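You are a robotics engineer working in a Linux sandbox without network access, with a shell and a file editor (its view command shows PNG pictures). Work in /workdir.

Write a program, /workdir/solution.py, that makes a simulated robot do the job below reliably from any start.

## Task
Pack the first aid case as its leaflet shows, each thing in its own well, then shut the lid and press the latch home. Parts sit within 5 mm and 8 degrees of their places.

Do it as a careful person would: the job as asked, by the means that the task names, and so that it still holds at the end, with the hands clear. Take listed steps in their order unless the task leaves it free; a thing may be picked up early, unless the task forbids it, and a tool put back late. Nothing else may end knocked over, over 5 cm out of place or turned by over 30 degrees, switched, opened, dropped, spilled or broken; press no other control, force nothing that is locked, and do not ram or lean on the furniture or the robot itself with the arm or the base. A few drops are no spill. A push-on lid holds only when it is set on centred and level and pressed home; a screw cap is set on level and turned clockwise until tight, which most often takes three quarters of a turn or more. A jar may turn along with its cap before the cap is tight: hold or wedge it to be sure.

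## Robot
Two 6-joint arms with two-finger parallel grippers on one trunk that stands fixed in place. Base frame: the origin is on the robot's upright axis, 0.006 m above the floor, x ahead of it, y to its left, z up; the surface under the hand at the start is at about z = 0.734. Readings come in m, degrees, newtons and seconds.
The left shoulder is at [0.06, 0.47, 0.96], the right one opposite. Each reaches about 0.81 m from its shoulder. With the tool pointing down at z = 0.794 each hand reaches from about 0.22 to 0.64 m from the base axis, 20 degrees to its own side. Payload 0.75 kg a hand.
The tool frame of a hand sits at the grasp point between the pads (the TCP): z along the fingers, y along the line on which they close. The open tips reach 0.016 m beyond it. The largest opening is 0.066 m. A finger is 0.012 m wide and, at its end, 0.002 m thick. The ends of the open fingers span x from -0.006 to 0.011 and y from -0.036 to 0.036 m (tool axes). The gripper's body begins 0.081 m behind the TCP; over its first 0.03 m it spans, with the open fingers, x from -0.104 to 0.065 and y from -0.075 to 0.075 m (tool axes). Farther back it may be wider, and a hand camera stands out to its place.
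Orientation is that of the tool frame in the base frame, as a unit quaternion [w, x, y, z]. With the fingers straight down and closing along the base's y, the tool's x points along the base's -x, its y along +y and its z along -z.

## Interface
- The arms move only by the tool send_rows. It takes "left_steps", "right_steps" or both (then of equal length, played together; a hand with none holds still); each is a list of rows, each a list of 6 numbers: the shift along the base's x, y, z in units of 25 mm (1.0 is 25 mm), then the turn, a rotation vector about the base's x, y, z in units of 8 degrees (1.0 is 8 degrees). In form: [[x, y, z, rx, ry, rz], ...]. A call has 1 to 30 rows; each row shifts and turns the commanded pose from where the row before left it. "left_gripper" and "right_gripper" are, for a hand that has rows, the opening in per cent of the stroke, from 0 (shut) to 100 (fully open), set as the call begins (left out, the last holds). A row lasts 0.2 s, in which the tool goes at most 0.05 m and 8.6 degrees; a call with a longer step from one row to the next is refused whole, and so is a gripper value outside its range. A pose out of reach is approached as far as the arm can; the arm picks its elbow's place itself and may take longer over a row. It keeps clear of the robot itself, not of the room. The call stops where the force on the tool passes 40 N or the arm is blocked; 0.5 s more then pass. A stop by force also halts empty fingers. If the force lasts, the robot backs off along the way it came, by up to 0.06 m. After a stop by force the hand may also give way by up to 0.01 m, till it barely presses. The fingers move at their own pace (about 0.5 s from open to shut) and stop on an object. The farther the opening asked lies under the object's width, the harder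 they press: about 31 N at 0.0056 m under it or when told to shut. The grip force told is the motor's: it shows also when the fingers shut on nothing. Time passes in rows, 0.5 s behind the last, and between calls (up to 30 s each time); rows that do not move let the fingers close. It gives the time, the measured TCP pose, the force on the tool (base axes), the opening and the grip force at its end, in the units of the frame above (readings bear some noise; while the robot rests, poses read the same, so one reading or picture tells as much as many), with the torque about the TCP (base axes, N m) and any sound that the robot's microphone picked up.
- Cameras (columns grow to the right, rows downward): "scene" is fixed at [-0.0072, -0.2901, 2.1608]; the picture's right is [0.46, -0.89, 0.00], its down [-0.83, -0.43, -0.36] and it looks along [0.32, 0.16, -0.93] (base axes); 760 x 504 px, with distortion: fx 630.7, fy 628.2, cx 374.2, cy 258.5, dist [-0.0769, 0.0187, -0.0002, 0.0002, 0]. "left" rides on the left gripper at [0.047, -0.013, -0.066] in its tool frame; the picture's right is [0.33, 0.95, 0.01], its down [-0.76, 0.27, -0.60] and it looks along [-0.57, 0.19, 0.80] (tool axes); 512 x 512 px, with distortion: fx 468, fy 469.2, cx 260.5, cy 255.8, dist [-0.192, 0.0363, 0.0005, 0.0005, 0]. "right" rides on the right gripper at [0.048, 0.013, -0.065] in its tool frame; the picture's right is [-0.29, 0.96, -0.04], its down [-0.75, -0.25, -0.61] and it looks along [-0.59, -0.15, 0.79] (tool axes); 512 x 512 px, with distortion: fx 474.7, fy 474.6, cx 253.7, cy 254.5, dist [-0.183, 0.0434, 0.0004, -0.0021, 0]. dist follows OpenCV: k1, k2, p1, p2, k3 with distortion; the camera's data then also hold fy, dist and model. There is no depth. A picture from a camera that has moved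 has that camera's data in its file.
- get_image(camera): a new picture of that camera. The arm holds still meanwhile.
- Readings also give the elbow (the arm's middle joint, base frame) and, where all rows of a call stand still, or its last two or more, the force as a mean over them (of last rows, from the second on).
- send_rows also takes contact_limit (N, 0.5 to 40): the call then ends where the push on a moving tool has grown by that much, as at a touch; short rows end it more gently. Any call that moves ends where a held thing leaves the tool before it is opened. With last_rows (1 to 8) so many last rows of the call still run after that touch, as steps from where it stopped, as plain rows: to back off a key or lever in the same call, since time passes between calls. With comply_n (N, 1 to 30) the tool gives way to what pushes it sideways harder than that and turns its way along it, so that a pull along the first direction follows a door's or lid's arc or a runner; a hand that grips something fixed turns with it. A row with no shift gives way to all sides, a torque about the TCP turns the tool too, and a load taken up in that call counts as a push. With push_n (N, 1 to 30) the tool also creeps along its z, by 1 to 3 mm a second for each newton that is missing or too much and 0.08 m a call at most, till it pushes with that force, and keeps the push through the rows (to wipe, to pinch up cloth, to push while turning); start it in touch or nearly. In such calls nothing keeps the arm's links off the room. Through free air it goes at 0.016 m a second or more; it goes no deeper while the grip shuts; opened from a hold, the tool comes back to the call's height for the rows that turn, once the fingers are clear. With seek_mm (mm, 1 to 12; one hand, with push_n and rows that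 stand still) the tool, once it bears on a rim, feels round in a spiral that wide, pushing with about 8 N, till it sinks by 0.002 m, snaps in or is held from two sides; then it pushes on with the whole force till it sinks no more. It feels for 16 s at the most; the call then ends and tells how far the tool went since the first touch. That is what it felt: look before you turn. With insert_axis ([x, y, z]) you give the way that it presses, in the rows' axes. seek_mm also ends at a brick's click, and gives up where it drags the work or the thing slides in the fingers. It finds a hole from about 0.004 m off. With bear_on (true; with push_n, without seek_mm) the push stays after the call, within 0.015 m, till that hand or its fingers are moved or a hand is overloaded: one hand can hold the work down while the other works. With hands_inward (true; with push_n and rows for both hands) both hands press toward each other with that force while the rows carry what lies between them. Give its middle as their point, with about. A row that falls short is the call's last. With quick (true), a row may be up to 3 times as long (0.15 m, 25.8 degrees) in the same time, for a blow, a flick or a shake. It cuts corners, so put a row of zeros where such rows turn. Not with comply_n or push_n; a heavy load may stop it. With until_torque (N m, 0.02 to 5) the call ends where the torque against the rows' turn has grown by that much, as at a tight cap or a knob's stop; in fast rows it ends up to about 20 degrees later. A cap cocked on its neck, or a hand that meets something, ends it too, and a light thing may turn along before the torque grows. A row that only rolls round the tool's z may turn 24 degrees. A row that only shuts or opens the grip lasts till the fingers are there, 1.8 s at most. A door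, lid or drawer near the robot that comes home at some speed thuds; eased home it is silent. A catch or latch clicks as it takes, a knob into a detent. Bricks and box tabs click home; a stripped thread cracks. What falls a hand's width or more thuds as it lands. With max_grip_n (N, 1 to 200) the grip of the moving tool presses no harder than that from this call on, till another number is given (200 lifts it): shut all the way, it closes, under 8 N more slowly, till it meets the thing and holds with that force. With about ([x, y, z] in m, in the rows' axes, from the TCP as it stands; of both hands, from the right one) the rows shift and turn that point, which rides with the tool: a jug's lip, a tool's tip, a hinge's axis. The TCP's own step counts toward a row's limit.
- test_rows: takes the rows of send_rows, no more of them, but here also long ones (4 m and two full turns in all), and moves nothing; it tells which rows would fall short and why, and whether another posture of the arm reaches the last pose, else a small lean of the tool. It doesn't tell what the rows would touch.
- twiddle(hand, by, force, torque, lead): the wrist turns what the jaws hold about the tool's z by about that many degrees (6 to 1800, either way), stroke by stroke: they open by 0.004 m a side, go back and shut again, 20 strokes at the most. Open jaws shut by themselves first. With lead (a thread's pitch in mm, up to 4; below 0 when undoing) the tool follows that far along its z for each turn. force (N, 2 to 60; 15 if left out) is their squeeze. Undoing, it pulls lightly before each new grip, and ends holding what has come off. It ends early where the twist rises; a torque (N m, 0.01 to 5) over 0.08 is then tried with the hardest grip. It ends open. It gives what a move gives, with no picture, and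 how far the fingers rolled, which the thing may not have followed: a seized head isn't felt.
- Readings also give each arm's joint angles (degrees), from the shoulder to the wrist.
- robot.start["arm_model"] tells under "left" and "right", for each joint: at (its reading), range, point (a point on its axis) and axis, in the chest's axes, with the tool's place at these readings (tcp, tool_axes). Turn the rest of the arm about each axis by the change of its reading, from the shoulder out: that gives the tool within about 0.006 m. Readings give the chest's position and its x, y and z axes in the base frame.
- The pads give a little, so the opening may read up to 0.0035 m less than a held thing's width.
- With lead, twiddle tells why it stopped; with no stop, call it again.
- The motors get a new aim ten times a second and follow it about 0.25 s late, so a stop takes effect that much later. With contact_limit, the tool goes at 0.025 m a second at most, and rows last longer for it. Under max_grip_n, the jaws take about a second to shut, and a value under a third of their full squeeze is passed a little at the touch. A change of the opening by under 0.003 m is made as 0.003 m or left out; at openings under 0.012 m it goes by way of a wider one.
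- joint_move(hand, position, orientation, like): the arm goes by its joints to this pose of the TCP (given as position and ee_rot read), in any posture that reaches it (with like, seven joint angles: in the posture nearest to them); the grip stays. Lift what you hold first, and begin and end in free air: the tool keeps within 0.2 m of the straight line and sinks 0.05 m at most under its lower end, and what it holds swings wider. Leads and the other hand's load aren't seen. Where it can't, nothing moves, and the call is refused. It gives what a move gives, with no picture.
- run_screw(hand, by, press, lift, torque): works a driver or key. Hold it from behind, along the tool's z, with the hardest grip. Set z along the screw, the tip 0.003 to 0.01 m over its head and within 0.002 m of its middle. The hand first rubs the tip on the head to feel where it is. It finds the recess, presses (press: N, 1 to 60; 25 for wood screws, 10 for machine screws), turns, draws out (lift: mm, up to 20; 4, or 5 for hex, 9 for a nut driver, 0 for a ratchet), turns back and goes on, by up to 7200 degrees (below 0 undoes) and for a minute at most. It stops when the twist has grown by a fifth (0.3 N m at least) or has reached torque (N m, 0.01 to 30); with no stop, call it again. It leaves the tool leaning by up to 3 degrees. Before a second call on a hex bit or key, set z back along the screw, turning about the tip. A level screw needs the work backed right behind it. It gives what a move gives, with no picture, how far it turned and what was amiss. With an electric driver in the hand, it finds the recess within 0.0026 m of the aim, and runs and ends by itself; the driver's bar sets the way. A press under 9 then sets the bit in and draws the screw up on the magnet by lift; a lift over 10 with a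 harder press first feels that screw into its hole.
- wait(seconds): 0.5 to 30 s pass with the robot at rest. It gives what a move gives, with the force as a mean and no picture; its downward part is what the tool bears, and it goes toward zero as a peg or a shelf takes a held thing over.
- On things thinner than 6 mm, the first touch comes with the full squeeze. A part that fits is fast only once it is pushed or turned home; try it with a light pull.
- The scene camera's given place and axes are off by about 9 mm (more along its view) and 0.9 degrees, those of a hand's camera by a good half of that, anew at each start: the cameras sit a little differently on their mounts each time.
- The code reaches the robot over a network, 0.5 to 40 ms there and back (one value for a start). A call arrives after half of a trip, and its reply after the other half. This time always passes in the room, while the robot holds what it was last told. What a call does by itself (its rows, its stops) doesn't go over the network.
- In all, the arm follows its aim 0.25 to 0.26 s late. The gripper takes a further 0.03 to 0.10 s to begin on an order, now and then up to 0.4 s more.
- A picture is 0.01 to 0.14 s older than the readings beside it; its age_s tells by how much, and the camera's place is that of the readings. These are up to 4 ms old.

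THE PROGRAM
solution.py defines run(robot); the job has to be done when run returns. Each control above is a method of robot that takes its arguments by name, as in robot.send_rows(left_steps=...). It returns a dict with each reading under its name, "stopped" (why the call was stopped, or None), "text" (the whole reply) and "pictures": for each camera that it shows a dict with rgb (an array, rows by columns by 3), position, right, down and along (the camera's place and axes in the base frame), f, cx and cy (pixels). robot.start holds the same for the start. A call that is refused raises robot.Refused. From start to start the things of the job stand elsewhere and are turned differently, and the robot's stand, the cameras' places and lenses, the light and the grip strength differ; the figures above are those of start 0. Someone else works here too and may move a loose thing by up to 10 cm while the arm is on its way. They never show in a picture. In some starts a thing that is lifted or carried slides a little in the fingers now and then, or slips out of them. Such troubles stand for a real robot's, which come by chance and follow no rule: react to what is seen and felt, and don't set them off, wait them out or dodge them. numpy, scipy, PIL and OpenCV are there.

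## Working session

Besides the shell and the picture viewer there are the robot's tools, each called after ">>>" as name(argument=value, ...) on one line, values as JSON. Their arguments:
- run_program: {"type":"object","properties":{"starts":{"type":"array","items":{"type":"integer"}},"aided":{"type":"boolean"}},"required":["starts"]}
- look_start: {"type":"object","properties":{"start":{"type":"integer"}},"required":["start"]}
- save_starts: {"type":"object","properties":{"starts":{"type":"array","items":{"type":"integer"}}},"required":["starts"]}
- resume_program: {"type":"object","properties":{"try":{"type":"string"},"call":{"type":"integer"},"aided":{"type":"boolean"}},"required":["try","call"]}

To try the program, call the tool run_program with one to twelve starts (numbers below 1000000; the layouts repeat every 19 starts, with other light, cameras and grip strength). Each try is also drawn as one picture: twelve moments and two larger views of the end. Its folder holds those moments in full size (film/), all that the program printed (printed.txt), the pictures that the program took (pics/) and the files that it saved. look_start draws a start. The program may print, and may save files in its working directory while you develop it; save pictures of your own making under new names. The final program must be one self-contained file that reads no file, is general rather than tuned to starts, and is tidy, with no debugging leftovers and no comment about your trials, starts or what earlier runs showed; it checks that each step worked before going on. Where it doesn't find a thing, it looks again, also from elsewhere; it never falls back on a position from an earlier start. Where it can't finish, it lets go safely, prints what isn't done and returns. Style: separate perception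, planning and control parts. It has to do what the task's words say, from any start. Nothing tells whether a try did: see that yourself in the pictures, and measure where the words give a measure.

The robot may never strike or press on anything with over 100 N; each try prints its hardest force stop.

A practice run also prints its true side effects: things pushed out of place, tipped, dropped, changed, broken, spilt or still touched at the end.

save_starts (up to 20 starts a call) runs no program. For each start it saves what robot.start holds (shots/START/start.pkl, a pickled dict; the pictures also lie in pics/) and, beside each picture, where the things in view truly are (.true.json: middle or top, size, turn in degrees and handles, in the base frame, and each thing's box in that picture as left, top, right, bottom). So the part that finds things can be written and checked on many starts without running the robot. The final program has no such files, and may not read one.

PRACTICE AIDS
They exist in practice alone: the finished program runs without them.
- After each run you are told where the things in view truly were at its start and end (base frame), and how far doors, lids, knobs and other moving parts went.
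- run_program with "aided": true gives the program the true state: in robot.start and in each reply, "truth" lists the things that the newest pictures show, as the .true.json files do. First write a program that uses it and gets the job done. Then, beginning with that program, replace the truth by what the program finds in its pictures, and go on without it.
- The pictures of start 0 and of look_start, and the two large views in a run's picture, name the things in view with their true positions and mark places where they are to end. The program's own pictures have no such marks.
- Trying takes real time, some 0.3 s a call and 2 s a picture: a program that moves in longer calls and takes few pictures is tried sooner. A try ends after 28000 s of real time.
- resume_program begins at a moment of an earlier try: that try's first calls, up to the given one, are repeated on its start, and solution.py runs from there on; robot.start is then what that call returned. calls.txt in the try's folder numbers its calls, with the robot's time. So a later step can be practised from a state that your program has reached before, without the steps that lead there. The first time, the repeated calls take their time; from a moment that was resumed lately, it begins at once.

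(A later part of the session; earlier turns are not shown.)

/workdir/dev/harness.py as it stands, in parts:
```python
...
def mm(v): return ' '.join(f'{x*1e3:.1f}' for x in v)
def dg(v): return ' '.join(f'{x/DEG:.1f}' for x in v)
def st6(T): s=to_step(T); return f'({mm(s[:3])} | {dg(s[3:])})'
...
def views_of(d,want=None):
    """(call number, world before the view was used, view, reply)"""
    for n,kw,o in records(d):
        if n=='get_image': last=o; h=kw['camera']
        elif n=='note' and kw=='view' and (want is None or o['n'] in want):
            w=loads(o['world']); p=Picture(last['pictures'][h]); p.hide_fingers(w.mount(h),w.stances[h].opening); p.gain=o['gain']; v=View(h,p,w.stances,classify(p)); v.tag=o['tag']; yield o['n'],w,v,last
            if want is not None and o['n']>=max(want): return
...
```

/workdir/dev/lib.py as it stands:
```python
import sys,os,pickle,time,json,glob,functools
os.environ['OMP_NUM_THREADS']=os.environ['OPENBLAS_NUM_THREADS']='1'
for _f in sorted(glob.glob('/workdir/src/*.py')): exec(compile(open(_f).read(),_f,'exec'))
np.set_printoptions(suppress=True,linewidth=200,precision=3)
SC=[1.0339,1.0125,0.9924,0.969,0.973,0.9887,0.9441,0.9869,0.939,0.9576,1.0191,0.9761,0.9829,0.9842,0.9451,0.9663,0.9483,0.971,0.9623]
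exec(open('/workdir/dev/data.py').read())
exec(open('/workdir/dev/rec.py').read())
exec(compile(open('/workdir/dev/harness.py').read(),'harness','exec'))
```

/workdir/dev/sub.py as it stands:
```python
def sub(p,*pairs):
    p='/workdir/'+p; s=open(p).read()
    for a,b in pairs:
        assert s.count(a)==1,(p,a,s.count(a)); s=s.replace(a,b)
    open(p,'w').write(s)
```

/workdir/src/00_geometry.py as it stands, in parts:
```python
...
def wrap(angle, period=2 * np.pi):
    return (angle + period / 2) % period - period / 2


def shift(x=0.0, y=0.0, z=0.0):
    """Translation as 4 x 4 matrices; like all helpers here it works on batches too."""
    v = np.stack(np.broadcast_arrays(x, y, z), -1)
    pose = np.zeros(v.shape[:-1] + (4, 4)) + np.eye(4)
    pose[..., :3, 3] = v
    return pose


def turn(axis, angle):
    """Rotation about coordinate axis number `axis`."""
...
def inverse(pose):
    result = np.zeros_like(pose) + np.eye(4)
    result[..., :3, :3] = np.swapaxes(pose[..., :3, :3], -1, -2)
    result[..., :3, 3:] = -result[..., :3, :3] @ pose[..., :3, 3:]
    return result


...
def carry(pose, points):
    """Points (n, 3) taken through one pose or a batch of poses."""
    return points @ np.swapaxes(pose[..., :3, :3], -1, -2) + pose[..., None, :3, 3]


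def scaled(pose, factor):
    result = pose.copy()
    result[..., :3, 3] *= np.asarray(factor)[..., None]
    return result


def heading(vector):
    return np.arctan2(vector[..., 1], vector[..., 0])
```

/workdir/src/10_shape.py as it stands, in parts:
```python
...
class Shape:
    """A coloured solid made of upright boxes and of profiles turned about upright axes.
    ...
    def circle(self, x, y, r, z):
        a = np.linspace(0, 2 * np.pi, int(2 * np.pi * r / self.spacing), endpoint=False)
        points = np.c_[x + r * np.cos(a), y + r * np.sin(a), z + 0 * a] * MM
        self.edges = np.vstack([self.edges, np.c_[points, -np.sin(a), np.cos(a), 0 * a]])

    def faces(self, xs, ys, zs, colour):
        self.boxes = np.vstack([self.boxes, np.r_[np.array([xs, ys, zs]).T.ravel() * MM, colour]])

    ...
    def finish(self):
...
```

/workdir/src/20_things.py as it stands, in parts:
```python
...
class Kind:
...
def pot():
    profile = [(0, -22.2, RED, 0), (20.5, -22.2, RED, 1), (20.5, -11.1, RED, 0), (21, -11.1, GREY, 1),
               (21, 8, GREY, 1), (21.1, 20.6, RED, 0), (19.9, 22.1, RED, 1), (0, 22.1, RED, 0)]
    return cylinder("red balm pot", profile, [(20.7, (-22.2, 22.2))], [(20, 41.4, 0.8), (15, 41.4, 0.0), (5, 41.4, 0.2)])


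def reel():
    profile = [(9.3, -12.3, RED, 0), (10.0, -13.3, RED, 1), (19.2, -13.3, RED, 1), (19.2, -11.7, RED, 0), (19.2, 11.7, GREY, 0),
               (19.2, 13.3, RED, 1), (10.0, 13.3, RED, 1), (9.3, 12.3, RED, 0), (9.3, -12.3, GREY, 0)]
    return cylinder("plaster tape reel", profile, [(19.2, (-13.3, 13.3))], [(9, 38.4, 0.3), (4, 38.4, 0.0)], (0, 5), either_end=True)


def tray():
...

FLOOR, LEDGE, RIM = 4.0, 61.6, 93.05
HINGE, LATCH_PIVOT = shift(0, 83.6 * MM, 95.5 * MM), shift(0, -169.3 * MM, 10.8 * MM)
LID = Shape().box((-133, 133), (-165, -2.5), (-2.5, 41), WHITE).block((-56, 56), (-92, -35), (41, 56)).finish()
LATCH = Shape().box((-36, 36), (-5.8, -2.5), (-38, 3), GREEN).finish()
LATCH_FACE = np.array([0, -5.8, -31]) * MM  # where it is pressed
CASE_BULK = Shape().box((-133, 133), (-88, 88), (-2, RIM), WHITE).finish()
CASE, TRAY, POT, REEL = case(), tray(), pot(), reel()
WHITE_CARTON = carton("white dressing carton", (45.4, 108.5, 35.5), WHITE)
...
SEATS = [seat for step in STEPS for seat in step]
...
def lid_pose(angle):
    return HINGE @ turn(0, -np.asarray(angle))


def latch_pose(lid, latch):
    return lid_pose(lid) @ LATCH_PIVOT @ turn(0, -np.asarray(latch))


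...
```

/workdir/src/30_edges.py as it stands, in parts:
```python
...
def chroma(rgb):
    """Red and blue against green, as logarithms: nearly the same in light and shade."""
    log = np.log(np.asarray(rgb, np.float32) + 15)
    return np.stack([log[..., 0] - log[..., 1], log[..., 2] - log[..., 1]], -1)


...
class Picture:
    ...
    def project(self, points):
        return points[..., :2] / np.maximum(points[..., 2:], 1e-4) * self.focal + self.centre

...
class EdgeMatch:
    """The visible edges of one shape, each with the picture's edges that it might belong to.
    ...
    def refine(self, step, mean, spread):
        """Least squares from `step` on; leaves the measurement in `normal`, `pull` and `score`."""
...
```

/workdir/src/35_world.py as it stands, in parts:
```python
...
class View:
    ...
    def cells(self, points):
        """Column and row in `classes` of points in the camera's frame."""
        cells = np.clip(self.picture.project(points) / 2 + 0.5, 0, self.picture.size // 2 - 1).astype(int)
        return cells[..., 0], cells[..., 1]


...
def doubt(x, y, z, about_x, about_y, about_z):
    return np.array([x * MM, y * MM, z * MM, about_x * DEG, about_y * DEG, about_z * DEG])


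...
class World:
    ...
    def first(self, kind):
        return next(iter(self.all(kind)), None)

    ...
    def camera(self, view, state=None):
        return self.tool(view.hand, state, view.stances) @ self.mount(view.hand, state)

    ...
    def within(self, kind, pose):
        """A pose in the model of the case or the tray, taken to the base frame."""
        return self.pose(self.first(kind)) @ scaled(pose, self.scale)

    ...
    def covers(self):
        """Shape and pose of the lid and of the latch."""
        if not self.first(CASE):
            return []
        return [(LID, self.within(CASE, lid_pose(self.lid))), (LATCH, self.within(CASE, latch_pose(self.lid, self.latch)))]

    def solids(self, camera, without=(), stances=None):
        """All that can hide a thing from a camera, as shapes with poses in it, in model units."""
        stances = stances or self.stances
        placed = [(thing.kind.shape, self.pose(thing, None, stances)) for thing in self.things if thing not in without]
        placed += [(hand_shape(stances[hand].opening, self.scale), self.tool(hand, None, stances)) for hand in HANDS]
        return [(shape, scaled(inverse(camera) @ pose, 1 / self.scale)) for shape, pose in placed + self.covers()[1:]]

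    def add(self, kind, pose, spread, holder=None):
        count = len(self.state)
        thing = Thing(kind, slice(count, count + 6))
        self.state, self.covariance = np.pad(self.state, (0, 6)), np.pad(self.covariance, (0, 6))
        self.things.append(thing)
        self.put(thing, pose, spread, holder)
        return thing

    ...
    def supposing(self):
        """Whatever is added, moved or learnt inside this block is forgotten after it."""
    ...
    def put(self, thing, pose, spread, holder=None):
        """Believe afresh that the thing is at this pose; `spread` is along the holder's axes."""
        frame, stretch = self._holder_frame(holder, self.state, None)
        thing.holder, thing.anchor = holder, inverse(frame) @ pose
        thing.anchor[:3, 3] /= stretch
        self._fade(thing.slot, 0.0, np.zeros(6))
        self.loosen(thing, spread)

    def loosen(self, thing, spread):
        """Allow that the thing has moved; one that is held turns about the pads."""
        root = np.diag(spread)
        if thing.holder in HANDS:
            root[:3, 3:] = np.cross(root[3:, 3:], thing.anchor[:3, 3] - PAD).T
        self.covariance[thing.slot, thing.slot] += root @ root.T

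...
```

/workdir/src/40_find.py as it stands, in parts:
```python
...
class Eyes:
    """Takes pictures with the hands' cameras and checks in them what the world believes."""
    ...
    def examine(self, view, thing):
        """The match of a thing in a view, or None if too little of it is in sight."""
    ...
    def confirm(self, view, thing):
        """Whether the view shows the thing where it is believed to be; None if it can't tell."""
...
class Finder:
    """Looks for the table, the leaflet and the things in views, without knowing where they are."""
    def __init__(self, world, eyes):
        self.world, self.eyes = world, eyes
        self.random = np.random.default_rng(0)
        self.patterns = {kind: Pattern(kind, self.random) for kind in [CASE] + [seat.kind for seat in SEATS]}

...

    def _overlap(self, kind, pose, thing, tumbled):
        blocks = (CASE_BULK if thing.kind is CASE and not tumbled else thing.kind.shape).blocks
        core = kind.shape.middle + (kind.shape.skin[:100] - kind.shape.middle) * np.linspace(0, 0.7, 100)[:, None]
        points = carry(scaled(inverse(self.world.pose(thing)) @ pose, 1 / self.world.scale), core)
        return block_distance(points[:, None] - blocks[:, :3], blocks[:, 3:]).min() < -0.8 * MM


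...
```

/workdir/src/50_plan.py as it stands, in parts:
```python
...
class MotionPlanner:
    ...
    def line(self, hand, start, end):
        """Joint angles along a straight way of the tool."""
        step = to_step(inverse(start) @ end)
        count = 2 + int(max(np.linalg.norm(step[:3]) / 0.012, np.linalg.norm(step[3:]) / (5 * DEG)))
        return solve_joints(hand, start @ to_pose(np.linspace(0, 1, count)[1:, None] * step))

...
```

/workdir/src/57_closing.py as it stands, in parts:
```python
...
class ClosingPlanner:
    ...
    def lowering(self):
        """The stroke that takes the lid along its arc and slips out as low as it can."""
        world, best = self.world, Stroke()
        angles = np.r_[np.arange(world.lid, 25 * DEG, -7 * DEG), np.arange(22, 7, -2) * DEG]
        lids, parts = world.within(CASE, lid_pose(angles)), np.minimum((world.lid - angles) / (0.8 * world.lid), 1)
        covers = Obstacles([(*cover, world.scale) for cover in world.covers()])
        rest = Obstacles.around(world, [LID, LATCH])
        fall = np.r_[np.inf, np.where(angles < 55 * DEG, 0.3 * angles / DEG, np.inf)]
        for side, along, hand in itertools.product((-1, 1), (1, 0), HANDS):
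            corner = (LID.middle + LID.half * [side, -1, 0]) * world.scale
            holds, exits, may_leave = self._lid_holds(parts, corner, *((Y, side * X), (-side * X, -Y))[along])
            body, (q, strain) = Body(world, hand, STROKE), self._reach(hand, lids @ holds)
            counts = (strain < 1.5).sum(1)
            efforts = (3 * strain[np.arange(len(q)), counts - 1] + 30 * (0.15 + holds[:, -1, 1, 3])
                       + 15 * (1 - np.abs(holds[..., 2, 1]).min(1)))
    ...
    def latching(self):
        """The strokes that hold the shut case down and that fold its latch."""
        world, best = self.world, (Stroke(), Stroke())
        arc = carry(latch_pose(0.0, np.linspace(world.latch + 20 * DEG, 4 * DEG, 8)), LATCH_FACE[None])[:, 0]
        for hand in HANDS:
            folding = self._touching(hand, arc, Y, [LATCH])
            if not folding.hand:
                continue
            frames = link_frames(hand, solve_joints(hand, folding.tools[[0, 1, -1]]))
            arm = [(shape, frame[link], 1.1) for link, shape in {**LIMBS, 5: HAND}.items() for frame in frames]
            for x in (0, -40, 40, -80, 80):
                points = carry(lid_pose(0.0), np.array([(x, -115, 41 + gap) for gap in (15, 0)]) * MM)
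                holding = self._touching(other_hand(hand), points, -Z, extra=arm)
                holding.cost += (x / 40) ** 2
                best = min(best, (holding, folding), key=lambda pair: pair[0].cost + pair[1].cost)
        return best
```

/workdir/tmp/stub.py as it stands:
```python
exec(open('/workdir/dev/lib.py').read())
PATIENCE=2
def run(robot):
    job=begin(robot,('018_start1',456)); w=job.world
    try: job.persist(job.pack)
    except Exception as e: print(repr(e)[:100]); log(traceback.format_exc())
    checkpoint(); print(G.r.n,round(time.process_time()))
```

```bash
cd /workdir
cat > tmp/a.py <<'E'
exec(open('/workdir/dev/lib.py').read())
ims=[]
for d,lat in (('029_start1',[70,7.6,0,0,0,0,0]),('027_start1',[70,70,7,4.5,6.5])):
  for i,(n,w,v,o) in enumerate(views_of(d)):
    if (d[2],i) not in (('9',0),('9',3),('9',4),('9',5),('9',6),('7',4)): continue
    w.latch=lat[i]*DEG; E=Eyes(None,w); w.loosen(w.first(CASE),doubt(3,3,0,0,0,1)); m=E.examine(v,w.first(CASE)); print(d,n,m and (round(m.score,2),round(m.colour,2),m.share),E.confirm(v,w.first(CASE)))
    z=2; im=cv2.resize(np.clip(v.picture.raw*v.picture.gain,0,255).astype(np.uint8)[...,::-1],None,fx=z,fy=z,interpolation=cv2.INTER_CUBIC)
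    s,p=w.covers()[1]; px=v.picture.project(carry(inverse(w.camera(v))@p,s.skin*w.scale))
    for q in px: cv2.circle(im,tuple(int(x) for x in ((q+.5)*z-.5)*16),16,(0,0,255),-1,cv2.LINE_AA,4)
    ims.append(cv2.resize(im,(520,520),interpolation=cv2.INTER_AREA))
cv2.imwrite('tmp/show.png',np.vstack([np.hstack(ims[:3]),np.hstack(ims[3:])]))
E
python3 tmp/a.py
```

```text
029_start1 563 (np.float64(0.65), np.float64(0.92), np.float64(0.17201166180758018)) True
029_start1 579 (np.float64(0.72), np.float64(1.0), np.float64(0.27405247813411077)) True
029_start1 587 (np.float64(0.51), np.float64(0.89), np.float64(0.12536443148688048)) True
029_start1 589 (np.float64(0.52), np.float64(0.58), np.float64(0.08163265306122448)) True
029_start1 591 (np.float64(0.63), np.float64(0.95), np.float64(0.2857142857142857)) True
027_start1 584 (np.float64(0.7), np.float64(0.99), np.float64(0.26239067055393583)) True
```

View /workdir/tmp/show.png

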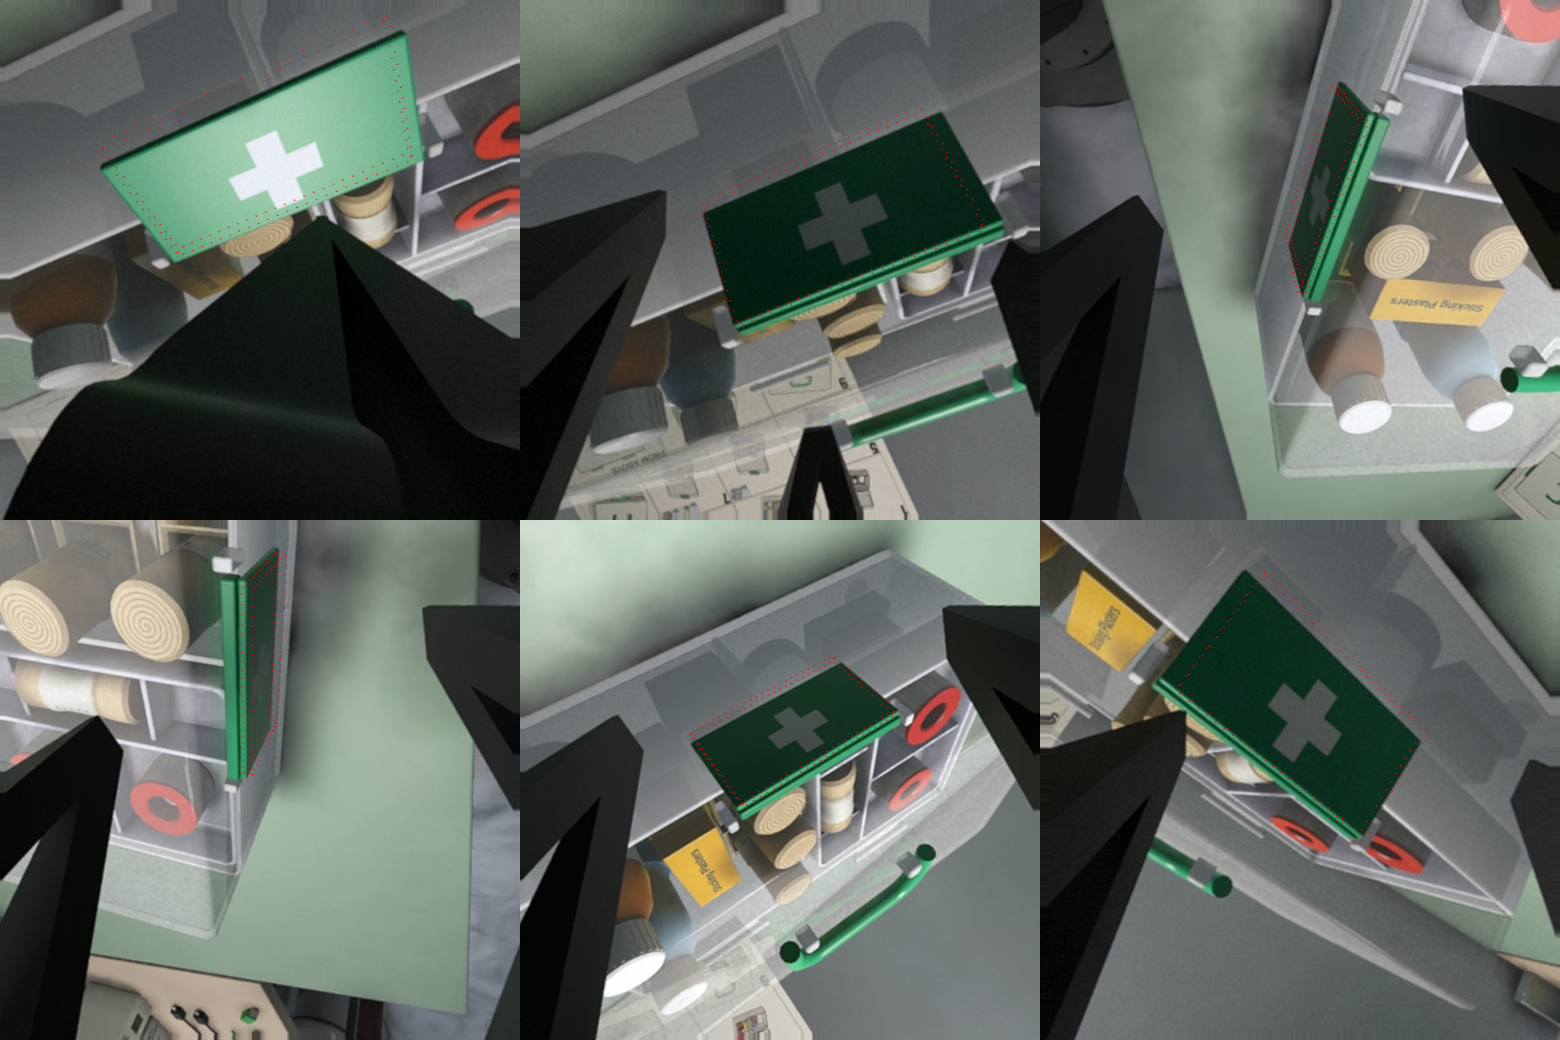

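```bash
cd /workdir && cat > tmp/a.py <<'E'
exec(open('/workdir/dev/lib.py').read())
D=[]
for d,lat in (('029_start1',[69.7,7.6,0,0,0,0,0]),('027_start1',[69.8,69.8,7,4.5,6.5])):
  for i,(n,w,v,o) in enumerate(views_of(d)):
    if (d[2],i) not in (('9',0),('9',3),('9',4),('9',5),('9',6),('7',4),('7',0),('7',1)): continue
    w.latch=lat[i]*DEG; w.lid=0; E=Eyes(None,w); w.loosen(w.first(CASE),doubt(3,3,0,0,0,1)); E.confirm(v,w.first(CASE)); E.confirm(v,w.first(TRAY)); D.append((w,v))
for d,ns in (('010_start2',[76,78,129]),('010_start4',[39]),('010_start3',[27])):
  for n,w,v,o in views_of(d,ns): Eyes(None,w).confirm(v,w.first(CASE)); D.append((w,v))
def shape(p):
    hw,L,top,out,th,r,cz,ca,cb=p[:9]
    s=Shape(1.5).box((-hw,hw),(-out,th-out),(-L,top),GREEN); s.faces((-hw,hw),(th-out,r*.9),(-r*.9,r*.9),GREEN)
    for a,b in ((ca,cb),(cb,ca)):
        s.faces((-a,a),(-out-.2,-out),(cz-b,cz+b),WHITE)
    for i,j in itertools.product((-1,1),(-1,1)):
        P=[(0,ca),(cb,ca),(cb,cb),(ca,cb),(ca,0)]
        for A,B in zip(P,P[1:]): s.line((i*A[0],-out-.2,cz+j*A[1]),(i*B[0],-out-.2,cz+j*B[1]))
    return s.finish()
sp=np.diag(doubt(1,.7,.7,.2,.2,.2))
def score(p,show=False):
    s=shape(p); tot=[]
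    for w,v in D:
        cam=w.camera(v); P=scaled(inverse(cam)@w.within(CASE,lid_pose(w.lid)@shift(0,p[9]*MM,p[10]*MM)@turn(0,-w.latch)),1/w.scale)
        m=EdgeMatch(v.picture,s,P,[],cam[2,:3],sp,600); st=m.refine(np.zeros(6),np.zeros(6),sp); st=m.refine(st,np.zeros(6),sp); tot.append(m.score-.004*np.sum(np.linalg.solve(sp,st)**2))
        if show: print(round(m.score,2),mm(st[:3]))
    return np.mean(tot)
p=np.array([38,35.8,2,5.8,3,2.5,-16.5,9.5,3.2,-169.3,10.8]); b=score(p)
for st in (1,1,.5,.5,.25):
    for i in range(len(p)):
        for sg in (1,-1):
            q=p.copy(); q[i]+=sg*st; c=score(q)
            if c>b: p,b=q,c; break
    print(p,b)
score(p,1)
E
time python3 tmp/a.py
```

```text
[  38.    34.8    3.     6.8    2.     3.5  -15.5   10.5    4.2 -168.3   11.8] 0.5075642638052259
[  38.    34.8    2.     6.8    2.     4.5  -14.5   11.5    4.2 -168.3   12.8] 0.570136806509282
[  38.    35.3    1.5    6.8    2.5    5.   -14.5   11.5    4.2 -167.8   12.8] 0.5975586342668854
[  38.    35.3    1.5    6.8    2.5    5.   -15.    11.5    4.2 -167.8   12.8] 0.598561425671426
[  37.75   35.55    1.5     6.8     2.5     5.    -15.     11.5     4.2  -167.8    12.8 ] 0.6002196006821067
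0.62 -0.1 0.1 -0.9
0.77 0.3 0.1 -0.1
0.7 -0.7 1.1 0.3
0.64 -0.9 1.2 -0.7
0.8 0.3 0.3 -0.4
0.45 -0.0 0.3 2.1
0.66 0.4 0.4 -0.4
0.74 1.2 -1.4 0.2
0.49 0.5 0.4 -1.1
0.6 0.6 -1.2 -1.0
0.54 0.2 -1.1 -3.2
0.72 -0.5 -0.7 -1.2
0.4 0.7 0.1 0.7
real	0m9.920s
user	0m9.828s
sys	0m0.140s
```

```bash
cd /workdir && python3 - <<'E'
s=open('tmp/a.py').read(); a=s.index('p=np.array([38')
open('tmp/a.py','w').write(s[:a]+'''p=np.array([37.8,34,3,5.5,2.6,3,-14,11.5,4.2,-169.3,10.8]); rng=np.random.default_rng(0); sd=np.array([.5,1,1,.7,.5,.7,1.2,.6,.4,.3,.3])
for it in range(12):
    Q=p+sd*rng.normal(size=(40,11)); S=np.array([score(q) for q in Q]); e=Q[np.argsort(-S)[:9]]; p=e.mean(0); sd=.6*sd+.4*e.std(0)
    if it%3==2: print(p,S.max())
score(p,1)
''')
E
time python3 tmp/a.py
```

```text
[  38.149   33.895    3.071    4.882    2.493    2.762  -13.294   11.177    4.141 -169.391   10.922] 0.4853959315185935
[  38.139   33.875    3.118    5.414    2.939    2.996  -13.402   11.575    4.053 -169.29    11.028] 0.49285039387348567
[  38.18    34.063    3.106    5.841    2.876    3.247  -13.345   11.543    4.156 -169.      11.163] 0.5086659598115736
[  38.244   34.212    3.088    6.11     1.913    3.35   -13.181   11.79     4.151 -169.025   11.411] 0.5481405659484101
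0.56 -0.1 -0.5 -0.1
0.72 0.3 1.8 -0.6
0.66 -0.6 1.7 0.4
0.67 0.9 1.5 0.6
0.72 -0.1 1.7 -1.0
0.54 0.0 -0.0 -0.1
0.66 0.1 -0.3 0.1
0.7 0.7 0.2 -0.2
0.41 0.1 -0.9 1.8
0.25 -1.2 -0.6 0.2
0.56 0.1 -2.4 -2.2
0.58 -0.1 -1.8 -1.6
0.39 0.4 -1.3 0.4
real	0m30.340s
user	0m30.278s
sys	0m0.092s
```

```bash
cd /workdir && python3 - <<'E'
exec(open('dev/sub.py').read())
sub('src/20_things.py',
("""FLOOR, LEDGE, RIM =""",'''def latch():
    shape = Shape(1.5).box((-38, 38), (-5.8, -3.2), (-34, 3.1), GREEN)
    shape.faces((-38, 38), (-3.2, 3), (-3, 3), GREEN)
    for a, b in ((11.6, 4.2), (4.2, 11.6)):
        shape.faces((-a, a), (-6, -5.8), (-13.2 - b, -13.2 + b), WHITE)
    arm = np.array([(0, 0, 11.6), (4.2, 0, 11.6), (4.2, 0, 4.2), (11.6, 0, 4.2), (11.6, 0, 0)])
    for mirror, k in itertools.product(itertools.product((-1, 1), (1,), (-1, 1)), range(4)):
        shape.line(*arm[k:k + 2] * mirror + (0, -6, -13.2))
    return Kind("latch", shape.finish())


FLOOR, LEDGE, RIM ='''),
("""LATCH = Shape().box((-36, 36), (-5.8, -2.5), (-38, 3), GREEN).finish()
LATCH_FACE = np.array([0, -5.8, -31]) * MM  # where it is pressed""","LATCH_FACE = np.array([0, -5.8, -27]) * MM  # where the latch is pressed"),
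("CASE, TRAY, POT, REEL = case(), tray(), pot(), reel()","CASE, LATCH, TRAY, POT, REEL = case(), latch(), tray(), pot(), reel()"),
("""def latch_pose(lid, latch):
    return lid_pose(lid) @ LATCH_PIVOT @ turn(0, -np.asarray(latch))""",'''def latch_pose(lid, angle):
    return lid_pose(lid) @ LATCH_PIVOT @ turn(0, -np.asarray(angle))


def cover_angles(pose):
    """How far lid and latch stand open, from the latch's pose in the case."""
    lid = wrap(heading(LATCH_PIVOT[1:3, 3]) - heading((pose - HINGE)[1:3, 3]))
    return lid, wrap(-heading(pose[1:3, 1]) - lid)'''))
sub('src/35_world.py',("(LATCH, self.within","(LATCH.shape, self.within"),
("""        return [(shape, scaled(inverse(camera) @ pose, 1 / self.scale)) for shape, pose in placed + self.covers()[1:]]""",
"""        placed += [] if self.first(LATCH) else self.covers()[1:]
        return [(shape, scaled(inverse(camera) @ pose, 1 / self.scale)) for shape, pose in placed]"""))
sub('src/40_find.py',("for kind in [CASE] + [seat.kind for seat in SEATS]}","for kind in [CASE, *(seat.kind for seat in SEATS), LATCH]}"),
("    def _overlap(self",'''    def moved_case(self, view):
        """Looks for the case, with all that is in it, some way from where it was; tells whether it is found."""
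        world, case = self.world, self.world.first(CASE)
        before, spread = world.pose(case), doubt(18, 18, 0.3, 0.1, 0.1, 7)

        def mark(pose):
            with world.supposing():
                world.put(case, pose, spread)
                match = self.eyes.examine(view, case)
                return match.score * min(match.count / 300, 1) if match else 0

        grid = np.mgrid[-0.1:0.11:0.05, -0.1:0.11:0.05, -36:37:18].reshape(3, -1)
        best = max(before @ shift(*grid[:2]) @ turn(2, grid[2] * DEG), key=mark)
        if mark(best) < 0.42:
            return False
        world.put(case, best, spread)
        return self.eyes.confirm(view, case)

    def covers(self, view):
        """Measures by the latch how far it and the lid stand open; tells whether the view shows it."""
        world, camera = self.world, self.world.camera(view)
        poses = world.within(CASE, latch_pose(*np.mgrid[0:116:1, 0:81:5].reshape(2, -1) * DEG))
        guess = poses[self.patterns[LATCH].score(view, camera, poses, world.scale).argmax()]
        with world.supposing():
            thing = world.add(LATCH, guess, doubt(0.7, 2, 2, 6, 0.2, 0.2), world.first(CASE))
            if not self.eyes.confirm(view, thing):
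                return False
            pose = scaled(inverse(world.pose(thing.holder)) @ world.pose(thing), 1 / world.scale)
        world.lid, world.latch = np.maximum(cover_angles(pose), 0)
        return True

    def _overlap(self'''))
sub('src/57_closing.py',("[LID, LATCH]","[LID, LATCH.shape]"),("Y, [LATCH])","Y, [LATCH.shape])"))
E
cat > tmp/a.py <<'E'
exec(open('/workdir/dev/lib.py').read())
F=None
for d,lat in (('029_start1',[69.7,7.6,0,0,0,0,0]),('027_start1',[69.8,69.8,7,4.5,6.5]),('026_start1',[68]),('010_start2',[70]*12),('010_start3',[70]*12)):
  for i,(n,w,v,o) in zip(lat,views_of(d)):
    if not w.first(CASE): continue
    E=Eyes(None,w); F=F or Finder(w,E); F.world,F.eyes=w,E; w.loosen(w.first(CASE),doubt(3,3,0,0,0,1)); c=E.confirm(v,w.first(CASE)); t=time.time()
    if d=='026_start1': c=F.moved_case(v); print(st6(w.pose(w.first(CASE))))
    r=F.covers(v); cam=w.camera(v); L=w.covers()[1][1]
    if r or d[1]=='2': print(d,n,c,r,i,dg([w.lid,w.latch]),mm((inverse(L)@cam)[:3,3]),round(time.time()-t,1))
E
python3 tmp/a.py
```

```text
029_start1 563 True True 69.7 0.6 69.9 -5.7 -106.7 -95.0 0.2
029_start1 567 None False 7.6 0.0 70.0 -3.3 -37.5 -93.9 0.0
029_start1 574 None True 0 0.2 22.4 1.4 -88.3 -35.8 0.1
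029_start1 579 True False 0 0.0 70.0 -1.4 -86.8 -109.3 0.1
029_start1 587 True False 0 0.0 0.0 -69.1 -57.0 128.6 0.1
029_start1 589 None False 0 0.0 0.0 77.5 -42.6 123.5 0.2
029_start1 591 True True 0 0.1 0.0 58.5 -133.4 80.1 0.1
027_start1 548 True True 69.8 0.9 71.8 3.2 -168.8 150.8 0.1
027_start1 552 True True 69.8 0.6 69.1 40.2 -110.8 -67.3 0.1
027_start1 569 None True 7 0.9 4.0 43.0 -89.6 -2.2 0.1
027_start1 580 True True 4.5 6.0 1.6 47.3 -89.9 -24.2 0.1
027_start1 584 True True 6.5 0.2 5.3 53.2 -132.3 29.4 0.1
(365.3 -45.4 738.7 | -0.2 0.0 -94.1)
026_start1 545 True False 68 0.0 70.0 66.9 -181.4 241.5 28.3
010_start3 27 True True 70 110.9 69.8 74.5 65.3 -240.8 0.1
010_start3 29 True True 70 113.8 62.5 49.4 36.7 -273.8 0.1
010_start3 32 True True 70 112.3 68.1 70.8 33.6 -193.5 0.1
```

```bash
cd /workdir && cat > tmp/b.py <<'E'
exec(open('/workdir/dev/lib.py').read())
F=None
for d,ns,lat in (('029_start1',[579,587,589,591],0),('026_start1',[545],68),('010_start2',[76,78,129],70)):
  for n,w,v,o in views_of(d,ns):
    E=Eyes(None,w); F=F or Finder(w,E); F.world,F.eyes=w,E; w.loosen(w.first(CASE),doubt(3,3,0,0,0,1))
    if n==545: w.put(w.first(CASE),shift(.365,-.045,.7387)@turn(2,-94*DEG),ON_TABLE)
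    c=E.confirm(v,w.first(CASE)); w.latch=lat*DEG; P=F.patterns[LATCH]; L=w.covers()[1][1]; cam=w.camera(v)
    u,vv=v.cells(carry(inverse(cam)@L,P.points*w.scale)); rgb=v.picture.raw[2*vv,2*u]*v.picture.gain
    g=np.mgrid[0:116:1, 0:81:5].reshape(2, -1); sc=P.score(v,cam,w.within(CASE,latch_pose(*g*DEG)),w.scale)
    t=w.add(LATCH,L,doubt(0.7, 2, 2, 6, 0.2, 0.2),w.first(CASE)); m=E.examine(v,t)
    print(n,np.bincount(P.colours),np.median(rgb,0),np.median(chroma(rgb),0),v.classes[vv,u,IS_GREEN].mean().round(),g[:,sc.argmax()],sc.max().round(2),np.round([m.score,m.colour,m.share,m.surprise],2))
E
python3 tmp/b.py
```

```text
579 [ 0 24  0  0  0  0  0  0 66] [ 9.802 38.    25.484] [-0.721 -0.272] 184.0 [13 80] 0.3 [0.81 0.99 1.   1.3 ]
587 [ 0 24  0  0  0  0  0  0 66] [29.378 50.    38.576] [-0.365 -0.206] 187.0 [29 65] 0.33 [0.72 0.99 1.   1.1 ]
589 [ 0 24  0  0  0  0  0  0 66] [53.185 71.5   63.124] [-0.266 -0.145] 184.0 [14 75] 0.38 [0.68 0.98 1.   0.65]
591 [ 0 24  0  0  0  0  0  0 66] [23.3   52.5   36.071] [-0.586 -0.271] 193.0 [1 5] 0.18 [0.82 0.98 1.   0.96]
545 [ 0 24  0  0  0  0  0  0 66] [40.522 41.    39.077] [-0.027 -0.035] 23.0 [61 45] 0.42 [0.24 0.83 0.12 0.66]
76 [ 0 24  0  0  0  0  0  0 66] [16.388 73.    31.309] [-1.063 -0.661] 210.0 [112  75] 0.83 [0.73 0.98 0.98 2.21]
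78 [ 0 24  0  0  0  0  0  0 66] [ 26.118 151.5    64.434] [-1.39  -0.755] 206.0 [113  65] 0.58 [0.68 0.95 1.   2.22]
129 [ 0 24  0  0  0  0  0  0 66] [38.921 83.    46.283] [-0.582 -0.448] 221.0 [88 35] 0.32 [0.6  0.91 1.   2.49]
```

```bash
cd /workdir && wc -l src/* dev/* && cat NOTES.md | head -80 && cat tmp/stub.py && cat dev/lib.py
```

```text
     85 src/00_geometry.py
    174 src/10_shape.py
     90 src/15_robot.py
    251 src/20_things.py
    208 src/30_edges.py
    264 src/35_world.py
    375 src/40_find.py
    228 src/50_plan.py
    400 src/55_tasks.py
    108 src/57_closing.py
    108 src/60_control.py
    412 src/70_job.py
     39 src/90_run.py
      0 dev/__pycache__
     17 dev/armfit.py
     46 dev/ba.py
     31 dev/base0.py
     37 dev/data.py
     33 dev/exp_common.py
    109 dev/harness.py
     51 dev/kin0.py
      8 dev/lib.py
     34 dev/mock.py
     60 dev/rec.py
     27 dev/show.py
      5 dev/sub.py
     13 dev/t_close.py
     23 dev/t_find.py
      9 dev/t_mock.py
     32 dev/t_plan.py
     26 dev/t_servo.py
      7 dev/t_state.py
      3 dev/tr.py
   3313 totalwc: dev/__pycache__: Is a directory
```

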